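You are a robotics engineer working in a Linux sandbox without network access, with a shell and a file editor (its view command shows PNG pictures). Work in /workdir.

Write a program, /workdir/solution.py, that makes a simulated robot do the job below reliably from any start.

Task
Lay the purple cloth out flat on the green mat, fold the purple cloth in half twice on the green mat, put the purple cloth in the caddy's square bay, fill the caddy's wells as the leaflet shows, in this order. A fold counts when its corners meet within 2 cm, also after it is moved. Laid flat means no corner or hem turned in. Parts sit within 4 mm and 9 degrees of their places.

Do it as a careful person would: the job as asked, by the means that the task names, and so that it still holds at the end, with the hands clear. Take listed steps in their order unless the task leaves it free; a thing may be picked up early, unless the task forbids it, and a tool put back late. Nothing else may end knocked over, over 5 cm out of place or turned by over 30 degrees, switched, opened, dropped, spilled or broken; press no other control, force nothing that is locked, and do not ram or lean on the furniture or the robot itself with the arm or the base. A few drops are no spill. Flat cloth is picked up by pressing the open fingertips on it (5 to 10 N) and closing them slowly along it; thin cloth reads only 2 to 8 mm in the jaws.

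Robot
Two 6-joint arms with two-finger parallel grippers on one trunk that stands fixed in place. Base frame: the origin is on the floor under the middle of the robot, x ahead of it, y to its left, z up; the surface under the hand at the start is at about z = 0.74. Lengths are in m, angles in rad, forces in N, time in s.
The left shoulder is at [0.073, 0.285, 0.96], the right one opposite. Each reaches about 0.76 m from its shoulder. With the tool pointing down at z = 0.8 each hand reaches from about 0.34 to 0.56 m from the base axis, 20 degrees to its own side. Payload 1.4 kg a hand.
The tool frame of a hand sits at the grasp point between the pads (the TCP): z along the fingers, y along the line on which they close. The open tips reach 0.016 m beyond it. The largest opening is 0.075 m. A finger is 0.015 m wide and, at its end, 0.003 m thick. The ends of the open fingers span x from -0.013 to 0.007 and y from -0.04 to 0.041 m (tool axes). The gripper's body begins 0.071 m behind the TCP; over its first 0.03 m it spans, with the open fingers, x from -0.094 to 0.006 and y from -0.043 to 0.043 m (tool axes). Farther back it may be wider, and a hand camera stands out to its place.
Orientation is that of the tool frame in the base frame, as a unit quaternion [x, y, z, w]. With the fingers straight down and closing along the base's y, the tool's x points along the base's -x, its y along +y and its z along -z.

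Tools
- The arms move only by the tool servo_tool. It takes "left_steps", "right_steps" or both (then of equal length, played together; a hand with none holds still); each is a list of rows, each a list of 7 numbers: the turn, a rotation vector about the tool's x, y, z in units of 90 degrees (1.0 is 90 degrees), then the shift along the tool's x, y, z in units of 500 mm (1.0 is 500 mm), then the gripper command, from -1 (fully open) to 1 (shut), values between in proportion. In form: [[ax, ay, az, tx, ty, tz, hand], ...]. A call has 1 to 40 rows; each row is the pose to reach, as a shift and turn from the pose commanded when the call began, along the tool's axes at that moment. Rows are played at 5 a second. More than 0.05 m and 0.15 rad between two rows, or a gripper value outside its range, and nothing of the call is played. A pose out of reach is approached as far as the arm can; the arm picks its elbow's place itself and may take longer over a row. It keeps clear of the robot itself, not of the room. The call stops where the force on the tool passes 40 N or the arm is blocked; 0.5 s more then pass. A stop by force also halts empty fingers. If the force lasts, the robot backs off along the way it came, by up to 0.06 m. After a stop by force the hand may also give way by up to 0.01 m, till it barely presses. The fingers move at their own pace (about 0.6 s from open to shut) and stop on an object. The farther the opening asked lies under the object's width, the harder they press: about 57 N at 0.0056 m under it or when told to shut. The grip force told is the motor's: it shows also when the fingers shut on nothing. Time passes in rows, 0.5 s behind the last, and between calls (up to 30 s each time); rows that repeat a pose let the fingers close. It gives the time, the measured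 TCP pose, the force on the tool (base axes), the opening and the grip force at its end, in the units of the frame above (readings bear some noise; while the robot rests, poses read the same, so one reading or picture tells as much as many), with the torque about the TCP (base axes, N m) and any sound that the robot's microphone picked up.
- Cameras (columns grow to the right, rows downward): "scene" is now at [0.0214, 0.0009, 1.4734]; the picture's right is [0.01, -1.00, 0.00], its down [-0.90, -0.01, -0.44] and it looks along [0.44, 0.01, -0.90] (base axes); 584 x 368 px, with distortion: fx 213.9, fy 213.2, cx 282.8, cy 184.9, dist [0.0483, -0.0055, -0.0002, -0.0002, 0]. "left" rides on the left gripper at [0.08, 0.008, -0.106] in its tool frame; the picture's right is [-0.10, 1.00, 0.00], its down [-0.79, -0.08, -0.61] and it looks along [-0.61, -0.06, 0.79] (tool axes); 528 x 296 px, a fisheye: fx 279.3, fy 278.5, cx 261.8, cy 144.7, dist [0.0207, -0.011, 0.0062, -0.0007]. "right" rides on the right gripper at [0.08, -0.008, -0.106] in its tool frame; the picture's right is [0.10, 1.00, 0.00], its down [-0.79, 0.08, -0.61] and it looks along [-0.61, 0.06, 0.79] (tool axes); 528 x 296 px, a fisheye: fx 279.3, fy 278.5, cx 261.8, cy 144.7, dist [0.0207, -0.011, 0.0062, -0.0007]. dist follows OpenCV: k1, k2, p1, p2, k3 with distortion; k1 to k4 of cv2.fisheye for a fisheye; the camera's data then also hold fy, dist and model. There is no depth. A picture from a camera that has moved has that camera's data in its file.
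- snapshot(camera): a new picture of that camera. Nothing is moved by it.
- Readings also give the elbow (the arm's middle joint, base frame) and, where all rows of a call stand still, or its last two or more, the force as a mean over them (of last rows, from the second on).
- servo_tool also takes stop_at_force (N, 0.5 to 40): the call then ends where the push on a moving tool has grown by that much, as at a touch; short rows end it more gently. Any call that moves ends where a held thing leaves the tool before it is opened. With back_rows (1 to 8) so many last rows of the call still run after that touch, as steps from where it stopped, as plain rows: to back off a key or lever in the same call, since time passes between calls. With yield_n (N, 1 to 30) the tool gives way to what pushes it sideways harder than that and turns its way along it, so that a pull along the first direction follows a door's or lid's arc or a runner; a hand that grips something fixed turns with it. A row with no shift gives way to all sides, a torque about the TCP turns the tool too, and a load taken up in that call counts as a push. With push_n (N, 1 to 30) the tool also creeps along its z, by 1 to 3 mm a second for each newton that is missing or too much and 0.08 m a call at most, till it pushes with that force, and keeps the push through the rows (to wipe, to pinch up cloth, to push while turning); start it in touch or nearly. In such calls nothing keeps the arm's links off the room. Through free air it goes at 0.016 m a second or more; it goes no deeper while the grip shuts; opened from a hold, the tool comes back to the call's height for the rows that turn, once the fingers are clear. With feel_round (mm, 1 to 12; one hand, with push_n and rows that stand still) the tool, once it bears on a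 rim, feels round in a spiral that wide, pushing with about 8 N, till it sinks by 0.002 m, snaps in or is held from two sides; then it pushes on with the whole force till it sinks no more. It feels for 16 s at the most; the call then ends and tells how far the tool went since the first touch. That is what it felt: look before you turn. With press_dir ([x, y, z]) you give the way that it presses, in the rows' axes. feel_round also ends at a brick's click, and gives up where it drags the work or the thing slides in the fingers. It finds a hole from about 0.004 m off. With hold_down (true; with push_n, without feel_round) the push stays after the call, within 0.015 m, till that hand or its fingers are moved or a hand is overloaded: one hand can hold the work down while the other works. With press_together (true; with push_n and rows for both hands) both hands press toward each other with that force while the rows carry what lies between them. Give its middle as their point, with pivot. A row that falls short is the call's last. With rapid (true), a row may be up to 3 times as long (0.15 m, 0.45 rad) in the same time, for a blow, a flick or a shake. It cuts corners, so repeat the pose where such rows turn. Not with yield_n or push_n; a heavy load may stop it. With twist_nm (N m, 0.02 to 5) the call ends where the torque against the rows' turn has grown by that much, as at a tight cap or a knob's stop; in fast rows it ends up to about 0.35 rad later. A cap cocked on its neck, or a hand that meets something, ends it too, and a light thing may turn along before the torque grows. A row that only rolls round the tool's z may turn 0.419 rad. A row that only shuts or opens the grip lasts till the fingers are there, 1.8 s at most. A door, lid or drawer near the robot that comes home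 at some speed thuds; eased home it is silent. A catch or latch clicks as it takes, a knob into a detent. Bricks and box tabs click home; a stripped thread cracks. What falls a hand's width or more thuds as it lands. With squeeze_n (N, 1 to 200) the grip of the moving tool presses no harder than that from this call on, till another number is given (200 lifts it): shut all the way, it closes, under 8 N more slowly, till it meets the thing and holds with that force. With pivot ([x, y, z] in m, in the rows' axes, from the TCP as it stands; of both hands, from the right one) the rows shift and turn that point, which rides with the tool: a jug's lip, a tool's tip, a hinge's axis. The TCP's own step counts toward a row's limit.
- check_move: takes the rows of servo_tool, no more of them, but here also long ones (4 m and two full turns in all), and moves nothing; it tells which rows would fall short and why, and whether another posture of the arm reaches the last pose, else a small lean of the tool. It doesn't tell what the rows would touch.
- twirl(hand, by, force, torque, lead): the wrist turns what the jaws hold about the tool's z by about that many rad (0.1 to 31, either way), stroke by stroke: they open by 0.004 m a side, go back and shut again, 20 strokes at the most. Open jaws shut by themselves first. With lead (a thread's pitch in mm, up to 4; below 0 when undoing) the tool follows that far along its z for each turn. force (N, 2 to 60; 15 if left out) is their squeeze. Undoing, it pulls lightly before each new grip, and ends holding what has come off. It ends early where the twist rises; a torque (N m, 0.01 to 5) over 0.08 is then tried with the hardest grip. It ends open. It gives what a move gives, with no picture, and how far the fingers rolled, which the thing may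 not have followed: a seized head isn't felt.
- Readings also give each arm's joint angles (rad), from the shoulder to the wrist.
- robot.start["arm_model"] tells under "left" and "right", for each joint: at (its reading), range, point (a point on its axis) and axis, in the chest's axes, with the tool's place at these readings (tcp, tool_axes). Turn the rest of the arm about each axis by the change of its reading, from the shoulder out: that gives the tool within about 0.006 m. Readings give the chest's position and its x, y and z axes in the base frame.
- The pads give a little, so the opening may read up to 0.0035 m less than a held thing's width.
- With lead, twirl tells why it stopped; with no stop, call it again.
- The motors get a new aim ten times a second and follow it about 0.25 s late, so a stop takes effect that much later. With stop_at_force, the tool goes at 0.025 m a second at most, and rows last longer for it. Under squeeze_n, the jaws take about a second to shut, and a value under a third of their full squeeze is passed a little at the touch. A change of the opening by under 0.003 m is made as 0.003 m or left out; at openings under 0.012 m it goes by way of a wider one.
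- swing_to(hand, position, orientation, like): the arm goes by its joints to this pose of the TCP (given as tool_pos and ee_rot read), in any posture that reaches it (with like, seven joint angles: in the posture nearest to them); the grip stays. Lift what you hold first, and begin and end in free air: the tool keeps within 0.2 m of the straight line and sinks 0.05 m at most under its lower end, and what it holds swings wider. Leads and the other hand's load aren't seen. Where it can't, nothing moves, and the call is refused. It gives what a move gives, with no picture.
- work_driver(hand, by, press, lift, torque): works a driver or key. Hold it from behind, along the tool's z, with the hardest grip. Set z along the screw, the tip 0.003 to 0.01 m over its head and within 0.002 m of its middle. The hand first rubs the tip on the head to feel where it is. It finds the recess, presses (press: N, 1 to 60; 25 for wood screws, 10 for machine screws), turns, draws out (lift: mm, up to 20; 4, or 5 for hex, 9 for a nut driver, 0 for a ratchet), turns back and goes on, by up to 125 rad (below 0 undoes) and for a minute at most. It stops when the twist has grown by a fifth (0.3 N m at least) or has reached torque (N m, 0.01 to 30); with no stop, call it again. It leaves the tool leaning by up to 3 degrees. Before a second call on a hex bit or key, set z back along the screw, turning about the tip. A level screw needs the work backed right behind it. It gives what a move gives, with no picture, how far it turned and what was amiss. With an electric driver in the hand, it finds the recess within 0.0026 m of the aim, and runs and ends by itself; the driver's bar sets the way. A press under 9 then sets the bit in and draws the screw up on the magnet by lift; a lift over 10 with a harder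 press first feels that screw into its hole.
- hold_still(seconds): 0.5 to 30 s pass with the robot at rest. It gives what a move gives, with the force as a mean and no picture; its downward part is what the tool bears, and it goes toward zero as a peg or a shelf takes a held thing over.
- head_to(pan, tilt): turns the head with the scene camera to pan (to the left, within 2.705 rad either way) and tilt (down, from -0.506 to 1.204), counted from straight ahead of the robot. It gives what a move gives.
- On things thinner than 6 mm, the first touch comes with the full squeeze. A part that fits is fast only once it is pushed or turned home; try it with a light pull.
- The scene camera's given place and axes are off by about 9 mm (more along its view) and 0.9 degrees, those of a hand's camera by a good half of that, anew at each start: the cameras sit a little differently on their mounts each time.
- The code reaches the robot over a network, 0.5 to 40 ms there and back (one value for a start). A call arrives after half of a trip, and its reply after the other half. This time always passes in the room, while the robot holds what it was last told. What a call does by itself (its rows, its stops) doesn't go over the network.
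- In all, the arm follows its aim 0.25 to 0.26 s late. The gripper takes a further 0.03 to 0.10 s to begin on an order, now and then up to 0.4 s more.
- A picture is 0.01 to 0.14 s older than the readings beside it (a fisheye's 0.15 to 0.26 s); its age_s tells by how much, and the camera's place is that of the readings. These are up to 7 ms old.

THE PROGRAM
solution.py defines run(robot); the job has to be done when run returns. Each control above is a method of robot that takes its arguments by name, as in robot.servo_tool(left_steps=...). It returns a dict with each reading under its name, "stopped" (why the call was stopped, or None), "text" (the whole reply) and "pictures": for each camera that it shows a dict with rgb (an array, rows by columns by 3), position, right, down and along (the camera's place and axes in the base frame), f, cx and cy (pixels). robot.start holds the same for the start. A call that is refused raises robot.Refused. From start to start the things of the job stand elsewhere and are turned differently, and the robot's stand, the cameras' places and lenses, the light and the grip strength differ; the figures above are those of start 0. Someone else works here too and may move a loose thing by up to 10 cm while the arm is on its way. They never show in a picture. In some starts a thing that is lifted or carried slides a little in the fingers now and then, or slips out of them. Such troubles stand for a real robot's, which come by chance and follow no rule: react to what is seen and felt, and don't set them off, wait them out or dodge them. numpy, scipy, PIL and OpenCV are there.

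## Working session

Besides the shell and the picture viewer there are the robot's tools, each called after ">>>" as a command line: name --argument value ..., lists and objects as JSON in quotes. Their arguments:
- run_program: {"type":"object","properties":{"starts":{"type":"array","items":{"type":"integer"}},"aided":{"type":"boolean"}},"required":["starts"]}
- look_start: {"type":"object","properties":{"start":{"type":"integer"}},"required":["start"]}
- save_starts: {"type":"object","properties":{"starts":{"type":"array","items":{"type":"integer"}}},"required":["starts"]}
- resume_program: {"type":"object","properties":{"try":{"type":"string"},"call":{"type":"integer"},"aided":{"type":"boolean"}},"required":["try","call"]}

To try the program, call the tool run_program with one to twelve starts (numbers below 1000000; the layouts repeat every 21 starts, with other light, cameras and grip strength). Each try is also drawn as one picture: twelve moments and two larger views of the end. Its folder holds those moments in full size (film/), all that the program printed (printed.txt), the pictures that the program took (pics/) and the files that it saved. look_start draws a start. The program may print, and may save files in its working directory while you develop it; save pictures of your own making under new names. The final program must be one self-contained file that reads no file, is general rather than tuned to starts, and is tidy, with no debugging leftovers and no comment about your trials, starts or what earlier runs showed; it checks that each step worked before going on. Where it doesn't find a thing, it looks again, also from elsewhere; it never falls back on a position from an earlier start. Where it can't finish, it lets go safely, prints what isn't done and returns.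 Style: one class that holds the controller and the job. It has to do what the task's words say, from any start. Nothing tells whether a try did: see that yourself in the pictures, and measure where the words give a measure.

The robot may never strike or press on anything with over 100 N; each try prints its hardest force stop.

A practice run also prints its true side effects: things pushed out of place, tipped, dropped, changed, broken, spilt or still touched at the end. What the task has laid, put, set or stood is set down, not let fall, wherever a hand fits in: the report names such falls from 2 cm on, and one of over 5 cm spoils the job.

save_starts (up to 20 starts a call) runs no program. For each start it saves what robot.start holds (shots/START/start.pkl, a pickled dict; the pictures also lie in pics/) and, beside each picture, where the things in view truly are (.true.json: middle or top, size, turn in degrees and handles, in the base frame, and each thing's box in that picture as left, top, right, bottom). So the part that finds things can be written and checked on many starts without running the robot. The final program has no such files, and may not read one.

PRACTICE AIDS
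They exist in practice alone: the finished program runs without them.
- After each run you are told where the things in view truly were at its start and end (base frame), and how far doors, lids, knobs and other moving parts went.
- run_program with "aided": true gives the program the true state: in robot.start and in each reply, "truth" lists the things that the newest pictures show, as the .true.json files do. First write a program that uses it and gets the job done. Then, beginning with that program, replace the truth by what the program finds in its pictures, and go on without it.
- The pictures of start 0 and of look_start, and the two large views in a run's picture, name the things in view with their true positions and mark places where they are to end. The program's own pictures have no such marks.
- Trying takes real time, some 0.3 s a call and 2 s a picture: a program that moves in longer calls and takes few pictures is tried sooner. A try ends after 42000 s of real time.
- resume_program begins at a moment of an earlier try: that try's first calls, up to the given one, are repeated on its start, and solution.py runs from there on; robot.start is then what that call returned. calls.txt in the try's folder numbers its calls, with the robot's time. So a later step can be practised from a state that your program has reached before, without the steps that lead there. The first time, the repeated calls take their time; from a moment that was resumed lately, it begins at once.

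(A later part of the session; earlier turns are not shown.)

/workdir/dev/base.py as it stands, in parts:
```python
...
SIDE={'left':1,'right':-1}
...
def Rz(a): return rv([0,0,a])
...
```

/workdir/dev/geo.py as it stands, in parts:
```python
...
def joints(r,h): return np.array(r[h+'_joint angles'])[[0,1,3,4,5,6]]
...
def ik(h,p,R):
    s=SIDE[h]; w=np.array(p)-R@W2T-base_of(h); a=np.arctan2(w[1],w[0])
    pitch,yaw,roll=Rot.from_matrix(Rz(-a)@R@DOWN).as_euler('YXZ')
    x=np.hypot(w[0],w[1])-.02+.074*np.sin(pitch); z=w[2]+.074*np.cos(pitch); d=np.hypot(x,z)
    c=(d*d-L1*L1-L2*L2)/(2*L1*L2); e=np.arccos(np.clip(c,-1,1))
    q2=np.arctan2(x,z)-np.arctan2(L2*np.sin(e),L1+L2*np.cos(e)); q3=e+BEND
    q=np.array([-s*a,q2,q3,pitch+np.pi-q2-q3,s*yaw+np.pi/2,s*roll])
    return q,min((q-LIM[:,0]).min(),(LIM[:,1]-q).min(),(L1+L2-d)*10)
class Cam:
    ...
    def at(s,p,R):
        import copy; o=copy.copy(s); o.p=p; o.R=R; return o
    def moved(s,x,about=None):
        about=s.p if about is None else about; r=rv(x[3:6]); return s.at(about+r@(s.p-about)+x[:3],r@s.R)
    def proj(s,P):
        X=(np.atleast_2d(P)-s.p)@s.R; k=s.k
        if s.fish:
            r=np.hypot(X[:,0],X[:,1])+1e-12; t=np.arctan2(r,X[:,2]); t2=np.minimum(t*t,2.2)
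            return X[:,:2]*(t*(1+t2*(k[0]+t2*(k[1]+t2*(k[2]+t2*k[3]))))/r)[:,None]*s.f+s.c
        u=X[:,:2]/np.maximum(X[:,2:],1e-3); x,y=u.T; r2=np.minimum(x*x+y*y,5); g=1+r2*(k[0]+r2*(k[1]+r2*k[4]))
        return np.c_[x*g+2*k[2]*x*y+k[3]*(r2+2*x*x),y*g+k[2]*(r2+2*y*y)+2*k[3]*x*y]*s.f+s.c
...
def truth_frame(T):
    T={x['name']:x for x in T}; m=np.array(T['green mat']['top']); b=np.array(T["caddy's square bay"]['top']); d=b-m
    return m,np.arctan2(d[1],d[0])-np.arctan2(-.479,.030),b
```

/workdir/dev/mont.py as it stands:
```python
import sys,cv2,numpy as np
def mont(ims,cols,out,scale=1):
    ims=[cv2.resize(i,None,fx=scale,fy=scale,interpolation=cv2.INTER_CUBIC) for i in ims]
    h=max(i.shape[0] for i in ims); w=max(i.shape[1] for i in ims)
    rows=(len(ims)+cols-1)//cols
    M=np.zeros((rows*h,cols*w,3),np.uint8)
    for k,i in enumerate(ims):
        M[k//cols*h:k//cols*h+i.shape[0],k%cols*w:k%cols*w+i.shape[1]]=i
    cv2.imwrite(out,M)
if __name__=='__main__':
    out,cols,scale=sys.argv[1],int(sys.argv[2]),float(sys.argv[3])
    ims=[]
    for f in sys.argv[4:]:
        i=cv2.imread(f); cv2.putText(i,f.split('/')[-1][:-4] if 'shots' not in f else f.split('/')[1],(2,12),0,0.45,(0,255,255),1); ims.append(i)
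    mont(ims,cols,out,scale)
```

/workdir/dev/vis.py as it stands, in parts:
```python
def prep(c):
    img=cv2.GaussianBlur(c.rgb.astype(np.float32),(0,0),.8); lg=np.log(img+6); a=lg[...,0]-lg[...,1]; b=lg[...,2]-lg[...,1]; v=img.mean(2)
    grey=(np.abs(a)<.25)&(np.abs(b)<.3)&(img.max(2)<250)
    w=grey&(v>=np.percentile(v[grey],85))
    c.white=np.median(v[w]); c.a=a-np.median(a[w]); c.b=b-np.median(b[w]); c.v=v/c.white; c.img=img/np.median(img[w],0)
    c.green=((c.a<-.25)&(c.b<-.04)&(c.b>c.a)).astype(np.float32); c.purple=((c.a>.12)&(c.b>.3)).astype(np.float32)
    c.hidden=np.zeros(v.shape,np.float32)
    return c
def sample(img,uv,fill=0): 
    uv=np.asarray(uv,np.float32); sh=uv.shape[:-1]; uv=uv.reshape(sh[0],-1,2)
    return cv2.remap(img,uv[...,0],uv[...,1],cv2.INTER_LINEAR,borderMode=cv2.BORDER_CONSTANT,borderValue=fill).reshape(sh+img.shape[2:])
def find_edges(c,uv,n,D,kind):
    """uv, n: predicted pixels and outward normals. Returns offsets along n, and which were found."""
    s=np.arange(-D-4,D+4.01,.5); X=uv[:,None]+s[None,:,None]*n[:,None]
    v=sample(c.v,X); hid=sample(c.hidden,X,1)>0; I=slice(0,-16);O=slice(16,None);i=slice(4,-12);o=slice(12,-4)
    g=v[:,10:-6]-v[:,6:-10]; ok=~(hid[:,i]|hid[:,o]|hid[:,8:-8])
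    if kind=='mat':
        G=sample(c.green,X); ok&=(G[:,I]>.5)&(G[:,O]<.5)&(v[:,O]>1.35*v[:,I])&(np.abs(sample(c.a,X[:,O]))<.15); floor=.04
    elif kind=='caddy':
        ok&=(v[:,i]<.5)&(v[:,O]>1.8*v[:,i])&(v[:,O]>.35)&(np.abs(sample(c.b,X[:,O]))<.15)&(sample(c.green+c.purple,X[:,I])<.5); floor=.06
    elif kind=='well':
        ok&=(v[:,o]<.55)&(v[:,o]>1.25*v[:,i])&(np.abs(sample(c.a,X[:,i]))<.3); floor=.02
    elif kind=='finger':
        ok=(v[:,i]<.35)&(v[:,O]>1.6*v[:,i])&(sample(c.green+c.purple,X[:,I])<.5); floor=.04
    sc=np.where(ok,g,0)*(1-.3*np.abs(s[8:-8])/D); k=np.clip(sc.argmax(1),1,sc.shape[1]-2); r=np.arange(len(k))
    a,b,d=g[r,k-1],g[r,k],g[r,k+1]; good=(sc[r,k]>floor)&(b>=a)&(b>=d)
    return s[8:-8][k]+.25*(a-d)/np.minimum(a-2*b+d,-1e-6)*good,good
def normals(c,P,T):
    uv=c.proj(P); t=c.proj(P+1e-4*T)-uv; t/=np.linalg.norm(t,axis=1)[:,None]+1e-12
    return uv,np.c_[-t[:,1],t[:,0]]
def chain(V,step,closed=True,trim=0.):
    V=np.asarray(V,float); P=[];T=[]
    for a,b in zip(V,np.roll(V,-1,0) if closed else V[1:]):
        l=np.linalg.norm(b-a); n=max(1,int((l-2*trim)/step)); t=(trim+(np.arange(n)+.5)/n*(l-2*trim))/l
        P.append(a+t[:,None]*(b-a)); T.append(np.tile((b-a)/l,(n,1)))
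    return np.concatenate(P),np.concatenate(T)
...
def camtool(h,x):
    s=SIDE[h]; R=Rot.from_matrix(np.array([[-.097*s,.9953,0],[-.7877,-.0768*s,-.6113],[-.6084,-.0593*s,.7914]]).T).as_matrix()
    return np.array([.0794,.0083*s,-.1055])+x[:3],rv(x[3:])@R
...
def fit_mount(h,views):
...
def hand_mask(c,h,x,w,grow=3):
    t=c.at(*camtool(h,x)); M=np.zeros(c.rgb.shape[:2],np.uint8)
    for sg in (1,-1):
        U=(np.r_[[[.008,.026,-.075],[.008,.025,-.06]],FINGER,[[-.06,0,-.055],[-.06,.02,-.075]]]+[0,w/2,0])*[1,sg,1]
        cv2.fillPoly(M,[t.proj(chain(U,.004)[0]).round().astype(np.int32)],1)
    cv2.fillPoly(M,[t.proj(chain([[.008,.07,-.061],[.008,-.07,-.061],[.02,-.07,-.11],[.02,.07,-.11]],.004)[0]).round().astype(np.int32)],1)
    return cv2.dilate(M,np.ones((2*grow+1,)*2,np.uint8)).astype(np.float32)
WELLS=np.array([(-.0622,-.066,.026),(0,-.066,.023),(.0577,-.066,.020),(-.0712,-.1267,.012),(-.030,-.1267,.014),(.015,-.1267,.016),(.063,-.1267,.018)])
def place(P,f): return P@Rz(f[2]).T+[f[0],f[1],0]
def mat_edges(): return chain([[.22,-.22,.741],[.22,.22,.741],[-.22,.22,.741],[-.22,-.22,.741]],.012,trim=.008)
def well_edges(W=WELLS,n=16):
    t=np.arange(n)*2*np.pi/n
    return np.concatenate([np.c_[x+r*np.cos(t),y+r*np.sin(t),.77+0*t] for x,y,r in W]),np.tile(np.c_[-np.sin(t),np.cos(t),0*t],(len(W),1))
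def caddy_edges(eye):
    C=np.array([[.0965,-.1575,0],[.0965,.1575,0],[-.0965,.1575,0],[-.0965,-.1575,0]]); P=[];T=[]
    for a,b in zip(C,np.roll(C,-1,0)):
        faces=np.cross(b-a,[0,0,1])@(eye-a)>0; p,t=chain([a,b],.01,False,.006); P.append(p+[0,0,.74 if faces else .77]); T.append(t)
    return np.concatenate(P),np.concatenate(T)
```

View /workdir/view/a.png

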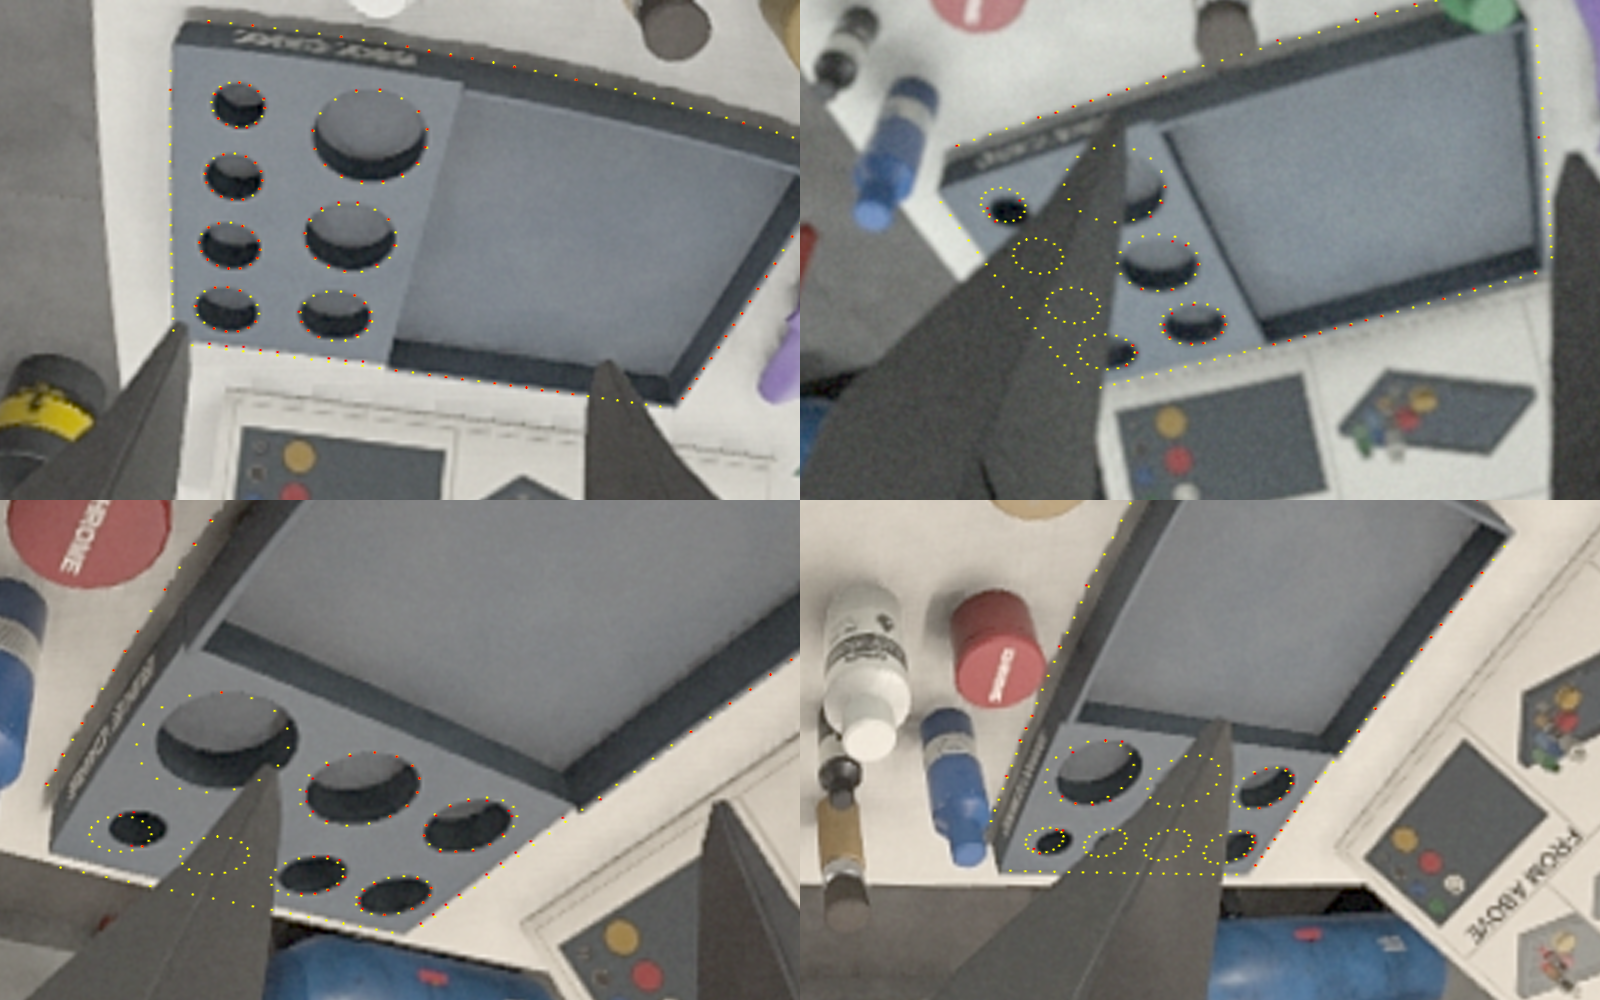

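```bash
cd /workdir/dev; python3 - <<'E'
s=open('vis.py').read()
i=s.index('WELLS=np.array')
s=s[:i]+'''WELLS=np.array([(-.0622,-.066,.026),(0,-.066,.023),(.0577,-.066,.020),(-.0712,-.1267,.012),(-.030,-.1267,.014),(.015,-.1267,.016),(.063,-.1267,.018)])
GEO=np.r_[WELLS.ravel(),.765,.0965,.1575,.0965,.1575,.745]
def place(P,f): return P@Rz(f[2]).T+[f[0],f[1],0]
def mat_edges(): return chain([[.22,-.22,.741],[.22,.22,.741],[-.22,.22,.741],[-.22,-.22,.741]],.012,trim=.008)
def caddy_model(g=GEO):
    W=g[:21].reshape(7,3); zb,bx,by,ax,ay,zf=g[21:]; n=20; t=np.arange(n)*2*np.pi/n; P=[];T=[]
    for x,y,r in W: P.append(np.c_[x+r*np.cos(t),y+r*np.sin(t),zb+0*t]); T.append(np.c_[-np.sin(t),np.cos(t),0*t])
    for a,b,m in (([-bx,-.04,zb],[-bx,-by,zb],12),([-bx,-by,zb],[bx,-by,zb],18),([bx,-by,zb],[bx,-.04,zb],12),([ax,-.03,.77],[ax,ay,.77],16),([ax,ay,.77],[-ax,ay,.77],16),([-ax,ay,.77],[-ax,-.03,.77],16)):
        a,b=np.array(a),np.array(b); P.append(a+(np.arange(m)[:,None]+1)/(m+1)*(b-a)); T.append(np.tile((b-a)/np.linalg.norm(b-a),(m,1)))
    for x,y,r in W: P.append(np.c_[x+r*np.cos(t),y+r*np.sin(t),zf+0*t]); T.append(np.c_[-np.sin(t),np.cos(t),0*t])
    return np.concatenate(P),np.concatenate(T)
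def caddy_kinds(eye,P,T,g=GEO):
    W=np.repeat(g[:21].reshape(7,3),20,0); K=np.full(len(P),'',object); out=np.cross(T,[0,0,1]); face=((eye-P)*out).sum(1)/(eye[2]-P[:,2])
    fl=P[:140]+(P[:140]-eye)*(.02/(eye[2]-P[:140,2]))[:,None]
    K[:140][np.linalg.norm(fl[:,:2]-W[:,:2],axis=1)>W[:,2]+.003]='well'
    K[140:230][face[140:230]<-.02]='caddy'; K[140:182][face[140:182]>.15]='brink'
    up=P[230:]+(eye-P[230:])*(.02/(eye[2]-P[230:,2]))[:,None]
    K[230:][np.linalg.norm(up[:,:2]-W[:,:2],axis=1)<W[:,2]-.006]='floor'
    return K
'''
s=s.replace("    elif kind=='finger':","    elif kind in('brink','floor'):\n        g=-g; ok&=(v[:,i]<.6)&(v[:,i]>1.3*v[:,o])&(np.abs(sample(c.a,X[:,i]))<.3); floor=.02\n    elif kind=='finger':")
s=s.replace("(v[:,i]<.5)&(v[:,O]>1.8*v[:,i])","(v[:,i]<.55)&(v[:,O]>1.5*v[:,i])")
open('vis.py','w').write(s)
E
cat > reg.py <<'E'
from lib import *
def observe(c,F,G,D,geo,kinds=('well','caddy','brink')):
    P,T=mat_edges();uv,n=normals(c,place(P,F),T@Rz(F[2]).T); d,g=find_edges(c,uv,n,D,'mat');idx=[np.where(g)[0]];tg=[(uv+d[:,None]*n)[g]];N=[n[g]];o=len(P)
    P,T=caddy_model(geo);K=caddy_kinds((c.p-[G[0],G[1],0])@Rz(G[2]),P,T,geo);uv,n=normals(c,place(P,G),T@Rz(G[2]).T)
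    for k in kinds:
        i=np.where(K==k)[0]
        if not len(i) or (D>7 and k!='caddy') or np.linalg.norm(c.p[:2]-G[:2])>.45: continue
        d,g=find_edges(c,uv[i],n[i],D,k);idx.append(o+i[g]);tg.append((uv[i]+d[:,None]*n[i])[g]);N.append(n[i][g])
    return np.concatenate(idx),np.concatenate(tg),np.concatenate(N)
def allP(F,G,geo): return np.r_[place(mat_edges()[0],F),place(caddy_model(geo)[0],G)]
def register(c0,F,G,about,geo,x=np.zeros(6),Ds=(30,20,12,7,4,2.5),kinds=('well','caddy','brink')):
    SG=np.array([.008]*3+[.05]*3);A=allP(F,G,geo)
    for D in Ds:
        i,tg,n=o=observe(c0.moved(x,about),F,G,D,geo,kinds)
        r=least_squares(lambda x:np.r_[((c0.moved(x,about).proj(A[i])-tg)*n).sum(1)/(D/6),x/SG],x,loss='cauchy',x_scale=SG);x=r.x
    return x,o,r
if __name__=='__main__':
  V=[];FG={}
  for s in (2,10,18):
    L=pickle.load(open(f'../runs/005_start{s}/log.pkl','rb'));m,yaw,bay=truth_frame(L[-1]);FG[s]=np.r_[m[:2],yaw],np.r_[(bay+Rz(yaw)@[0,-.061,0])[:2],yaw]
    for h in SIDE:
        E=[e for e in L[:-1] if e['cam']==h];C=[prep(Cam(e['pic'])) for e in E];mx=fit_mount(h,[(c,.075) for c in C[:8]]);mp,mR=camtool(h,mx)
        for k,(e,c) in enumerate(zip(E,C)):
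            c.hidden=hand_mask(c,h,mx,.075);p=np.array(e['read'][h+'_tool_pos']);R=c.R@camtool(h,np.zeros(6))[1].T
            c=c.at(p+R@mp,R@mR);x,o,r=register(c,*FG[s],p,GEO);V.append(dict(s=s,h=h,c=c,p=p,R=R,x=x,o=o,e=e))
  geo=GEO.copy()
  for it in range(6):
    U=[v for v in V if v['h']=='right' and (v['o'][0]>=140).sum()>70]
    for v in U: v['x'],v['o'],r=register(v['c'],*FG[v['s']],v['p'],geo,v['x'],(3,2.5),('well','caddy','brink','floor'))
    # one Gauss-Newton step on the geometry with the poses eliminated
    H=np.eye(27)/.003**2;b=np.zeros(27);H[23,23]+=1e9;H[25,25]+=1e9;res=[]
    dP=[(caddy_model(geo+1e-5*e)[0]) for e in np.eye(27)]
    for v in U:
        i,tg,n=v['o'];F,G=FG[v['s']];A=allP(F,G,geo);f=lambda x,A:((v['c'].moved(x,v['p']).proj(A[i])-tg)*n).sum(1)/.4
        r=f(v['x'],A);w=1/np.sqrt(1+r*r);Jx=np.array([(f(v['x']+1e-5*e,A)-r)/1e-5 for e in np.eye(6)]).T*w[:,None]
        Jg=np.array([(f(v['x'],np.r_[A[:140],place(d,G)])-r)/1e-5 for d in dP]).T*w[:,None];Pj=np.eye(len(r))-Jx@np.linalg.solve(Jx.T@Jx+np.eye(6)*400,Jx.T)
        H+=Jg.T@Pj@Jg;b-=Jg.T@Pj@(r*w);res.append(r*.4)
    geo+=np.linalg.solve(H,b);print(len(U),np.median(np.abs(np.concatenate(res))))
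  print(geo[:21].reshape(7,3)*1e3,geo[21:]);out={}
  for v in V:
    x,o,r=register(v['c'],*FG[v['s']],v['p'],geo,v['x'],(7,4,2.5));e=v['e'];h=v['h']
    out.setdefault((v['s'],h),[]).append((joints(e['read'],h),v['p'],v['R'],x,r.jac.T@r.jac,0,v['c'].moved(x,v['p']),o,e['cmd'][h]))
  pickle.dump(out,open('reg.pkl','wb'))
E
python3 reg.py; python3 em.py
```

```text
27 0.13841921083015035
27 0.0842463844887236
27 0.07104731078156104
27 0.0664697707743391
27 0.0648586621825248
27 0.0663766709222483
[[ -60.0259  -66.2808   25.9361]
 [   2.0322  -66.4158   22.8154]
 [  60.0642  -66.534    19.708 ]
 [ -67.8048 -126.4287   11.8005]
 [ -26.7739 -126.4996   13.7663]
 [  18.1571 -126.5582   15.7438]
 [  66.1325 -126.6318   17.713 ]] [0.7662 0.0963 0.1574 0.0958 0.1573 0.7468]
['off', 'tool']
   2 left cost 64 8 [0.9 1.  0.4 3.  1.5 1.5] 
   2 right cost 160 17 [1.  1.  2.4 1.7 1.9 1.7] 
   10 left cost 55 7 [0.5 0.7 0.5 1.4 1.1 2.9] 
   10 right cost 379 13 [0.8 3.3 3.2 3.7 4.4 2.3] 
   18 left cost 51 3 [1.2 0.7 0.3 1.6 2.7 2.8] 
   18 right cost 122 18 [0.6 0.8 0.6 2.9 2.2 1.9] 
['off', 'tool', 'xyz']
   2 left cost 49 8 [0.6 0.8 0.3 3.2 1.1 1.6] 
   2 right cost 127 17 [0.5 1.3 1.6 1.3 2.2 1.6] 
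   10 left cost 47 7 [0.4 1.3 0.3 1.3 0.5 2.5] 
   10 right cost 262 13 [0.3 0.7 1.6 3.3 5.1 2.9] 
   18 left cost 42 3 [0.8 0.7 0.1 1.2 1.8 2.7] 
   18 right cost 122 18 [0.7 0.8 0.7 3.  2.2 1.9] 
['off', 'tool', 'base']
   2 left cost 35 8 [0.5 1.  0.3 1.7 1.1 1.6] [ -4.  19.  -7.   3. -27.  56.  -1.   0.  -4.   3. -10.  -2.   0.   5.  -5.   1. -16.   4.]
   2 right cost 113 17 [0.4 1.  0.7 1.1 2.3 2. ] [ -9.  12.  -7. -27. -59. -17.  -1.  -0.  -2.  -4.  -8.  -1.  -9.  -1.  -1.  -8. -10.  -9.]
   10 left cost 38 7 [0.3 1.2 0.4 0.8 0.8 2.4] [  3.  12.   3. -28.  19.  17.  -0.   0.  -5.   5.  -7.  -1.  -4.   0.  -4.  -1. -13.  -3.]
   10 right cost 249 13 [0.7 1.5 1.5 2.3 4.3 2.6] [ -2.   6.  14.  57.  17. -56.  -0.  -0.  -4.  -6.  -9.  -2.  17.   7.  -1. -10.  -9.  -2.]
   18 left cost 32 3 [0.4 1.2 0.1 1.3 1.4 2. ] [  0.  17. -10.  -7.   5.  -0.  -1.   0.  -4.   4.  -6.   0.  -3.  -1.  -6.  -2. -15.  -0.]
   18 right cost 102 18 [0.8 0.9 0.8 1.8 2.5 2. ] [ -4.  12.  12. -24. -19.   0.   0.  -0.  -4.   1.  -8.   0.  -2.   0.  -4.  -5. -20.  -4.]
['off', 'tool', 'grav']
   2 left cost 55 8 [0.6 0.7 0.3 2.8 0.8 1.5] [-15.  -8. -14.   2. -26.  48.  -1.   1.   1.   1. -11.  -2.   1.   2.   8.  27.]
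   2 right cost 139 17 [0.9 1.2 2.2 1.4 2.6 1.6] [-17. -38.  33. -26. -54. -17.   0.   0.   1.   1. -10.  -1.   2.  -3.   8.  -4.]
   10 left cost 39 7 [0.4 0.4 0.3 1.1 1.3 2.4] [  5. -32.  34. -30.  19.  17.   1.   0.   1.   6.  -7.  -1.   2.  -3.  12.  39.]
   10 right cost 306 13 [1.2 2.2 1.2 4.5 6.2 2.7] [  4.  91. -92.  66.  29. -51.  -2.  -1.  -4.  -5.  -9.  -2.  -4.   8.  -4.  23.]
   18 left cost 39 3 [0.4 1.9 0.3 0.2 1.8 2.3] [  4. -22.   9. -14.   8.   1.  -1.  -0.   2.   4.  -7.   0.   1.  -0.  11.  17.]
   18 right cost 118 18 [0.6 0.8 0.6 3.1 2.2 2. ] [ -8. -20.  24. -22. -19.  -0.   1.   0.  -0.   4. -11.  -0.   1.  -2.   9.  22.]
['off', 'tool', 'gain']
   2 left cost 54 8 [0.5 0.7 0.5 2.8 0.4 1.7] 
   2 right cost 133 17 [0.6 0.8 2.1 1.9 2.6 1.7] 
   10 left cost 42 7 [0.6 0.4 0.4 0.9 1.7 1.8] 
   10 right cost 279 13 [0.9 1.5 1.4 4.5 7.  1.5] 
   18 left cost 44 3 [0.2 1.3 0.2 1.3 1.5 1.7] 
   18 right cost 113 18 [0.7 0.9 0.6 3.4 2.7 2.1] 
['off', 'tool', 'grav', 'xyz']
   2 left cost 40 8 [0.6 0.8 0.3 3.1 1.5 1.6] 
   2 right cost 126 17 [0.5 1.2 1.8 1.2 2.  1.6] 
   10 left cost 38 7 [0.4 0.4 0.4 0.9 1.2 2.4] 
   10 right cost 256 13 [0.9 1.  1.6 3.7 4.3 2.6] 
   18 left cost 33 3 [0.3 1.3 0.2 0.8 0.9 2.6] 
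   18 right cost 116 18 [0.7 0.9 0.5 3.2 3.1 1.9] 
['off', 'tool', 'grav', 'lash']
   2 left cost 43 8 [0.7 0.3 0.4 2.3 0.6 0.7] 
   2 right cost 131 17 [0.8 0.9 2.  1.9 2.6 1.7] 
   10 left cost 24 7 [0.5 0.5 0.4 0.5 1.2 1.1] 
   10 right cost 280 13 [1.2 1.5 1.7 2.9 6.4 2.5] 
   18 left cost 27 3 [0.  1.3 0.5 0.8 0.7 1.3] 
   18 right cost 94 18 [0.3 0.8 0.5 2.6 2.2 1.9] 
['off', 'toolbig', 'grav', 'base', 'gain', 'lash']
   2 left cost 15 8 [0.4 0.6 0.2 0.9 0.5 1.1] 
   2 right cost 94 17 [0.2 0.7 0.6 0.6 2.1 1.5] 
   10 left cost 14 7 [0.5 0.3 0.4 1.  0.6 1. ] 
   10 right cost 231 13 [0.7 1.  1.4 3.4 5.2 1.2] 
   18 left cost 17 3 [0.2 0.8 0.2 0.8 0.8 0.6] 
   18 right cost 70 18 [0.5 0.5 0.6 1.1 2.6 0.7] 
```

```bash
cd /workdir/dev; python3 - <<'E'
from lib import *
D=pickle.load(open('reg.pkl','rb'))
for s,h in ((2,'right'),(18,'left')):
    rows=D[s,h];print(s,h)
    for a,b in list(zip(rows,rows[1:]))[:14]:
        print(np.round((ik(h,*b[8])[0]-b[0])*1e3).astype(int),np.round(b[0]-a[0],2),np.round(b[0],1))
E
grep -c swing ../runs/005_start2/calls.txt
```

```text
2 right
[ -3 -19  10  -8  -7  -7] [-0.16 -0.48  0.59 -0.29  0.06 -2.67] [-0.   0.5  1.4  1.   1.6 -1.2]
[ 2 16 -7  9 -4 -9] [ 0.18  0.3  -0.74  0.45 -0.01 -0.25] [ 0.2  0.8  0.7  1.4  1.6 -1.5]
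[ -1 -20  11  -9  -7  10] [-0.02 -0.18  0.81 -0.41 -0.03  1.81] [0.1 0.6 1.5 1.  1.6 0.3]
[ -2  -6 -13   8  -3  -5] [-0.16 -0.28 -0.08  0.22  0.01 -0.43] [-0.   0.3  1.4  1.2  1.6 -0.1]
[ 3 -7 -3 -3  4  7] [ 0.58 -0.25  0.37 -0.21 -0.05  0.94] [0.6 0.  1.8 1.  1.5 0.8]
[  1   3   8 -10   7  -3] [-0.59  0.15  0.   -0.06  0.07 -1.86] [-0.   0.2  1.8  0.9  1.6 -1. ]
[ 5  7  0 -4 -5  7] [ 0.3   0.07 -0.06 -0.03 -0.03  1.28] [0.3 0.3 1.7 0.9 1.6 0.3]
[  4 -12   9   7   7   7] [ 0.35 -0.35  0.1   0.07 -0.07  0.93] [ 0.6 -0.1  1.8  1.   1.5  1.2]
[  6  14 -12  -2   9  -7] [-0.04  0.42 -0.19  0.07  0.06 -1.17] [0.6 0.3 1.6 1.1 1.6 0. ]
[ -4 -12   9   0  -8  -7] [-0.35 -0.48  0.4  -0.08  0.04 -0.37] [ 0.2 -0.1  2.   1.   1.6 -0.4]
[-2  1  5  0  3 -5] [-0.1   0.6  -0.58 -0.   -0.01 -0.87] [ 0.1  0.5  1.4  1.   1.6 -1.2]
[ -3 -20  16  -6   4  -5] [-0.06 -0.14  0.47 -0.44  0.02 -0.12] [ 0.1  0.3  1.9  0.5  1.6 -1.4]
[  6 -15  -4   4  -9   8] [ 0.16 -0.03 -0.29  0.58 -0.04  1.68] [0.2 0.3 1.6 1.1 1.6 0.3]
[ -4  16 -11   9   6  -6] [-0.2   0.49 -0.47  0.1  -0.01 -0.59] [ 0.   0.8  1.1  1.2  1.6 -0.3]
18 left
[ 3 12 -9  7 10 -4] [-0.1   0.83 -0.86  0.39  0.06 -1.8 ] [ 0.3  0.6  1.3  1.3  1.6 -0.4]
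[  3 -16  20 -14   6   5] [ 0.4  -0.34  0.54 -0.51  0.01  0.22] [ 0.7  0.2  1.8  0.8  1.6 -0.2]
[ -1  11  -9 -12  -5  10] [-0.03  0.22 -0.08 -0.2  -0.03  1.06] [0.7 0.4 1.7 0.6 1.5 0.9]
[ -2  -7  10   8 -12  -9] [-0.7  -0.91  0.43  0.27  0.15 -1.73] [ 0.  -0.5  2.2  0.9  1.7 -0.9]
[  1   9 -13  -2 -10   3] [ 0.4   0.6  -0.12  0.14 -0.11  0.95] [0.4 0.1 2.  1.  1.6 0.1]
[ 5 10 -8 -5 -4 -5] [ 0.13  0.04 -0.19 -0.2   0.01 -0.48] [ 0.6  0.2  1.8  0.8  1.6 -0.4]
[ -3  13  -5   9 -10   9] [-0.05  0.46 -0.45  0.41  0.    1.74] [0.5 0.6 1.4 1.2 1.6 1.4]
[ -4 -14  -4   5  -9 -12] [-0.24  0.04 -0.18  0.09 -0.02 -2.04] [ 0.3  0.7  1.2  1.3  1.6 -0.7]
[  2 -13   5  -3  -8  13] [-0.39 -0.47  0.58 -0.13  0.    0.28] [-0.1  0.2  1.8  1.2  1.6 -0.4]
[ 4  5  7 -4  0 -6] [ 0.32  0.52 -0.81  0.18 -0.   -0.15] [ 0.2  0.7  1.   1.4  1.6 -0.5]
[  1 -13   9  -6   0  11] [-0.07 -0.58  0.89 -0.34  0.    0.34] [ 0.1  0.2  1.9  1.   1.6 -0.2]
[ 0  4  3 -5  5  3] [ 0.44 -0.12  0.29 -0.66 -0.03  0.43] [0.6 0.  2.2 0.4 1.5 0.2]
[ 8  6 -9  6 11 -2] [ 0.04  0.1  -0.25  0.34  0.06 -1.14] [ 0.6  0.1  1.9  0.7  1.6 -0.9]
[-3 12 -9  6  2 -9] [-0.58  0.1  -0.01  0.24 -0.03 -0.51] [ 0.   0.2  1.9  0.9  1.6 -1.4]
4
```

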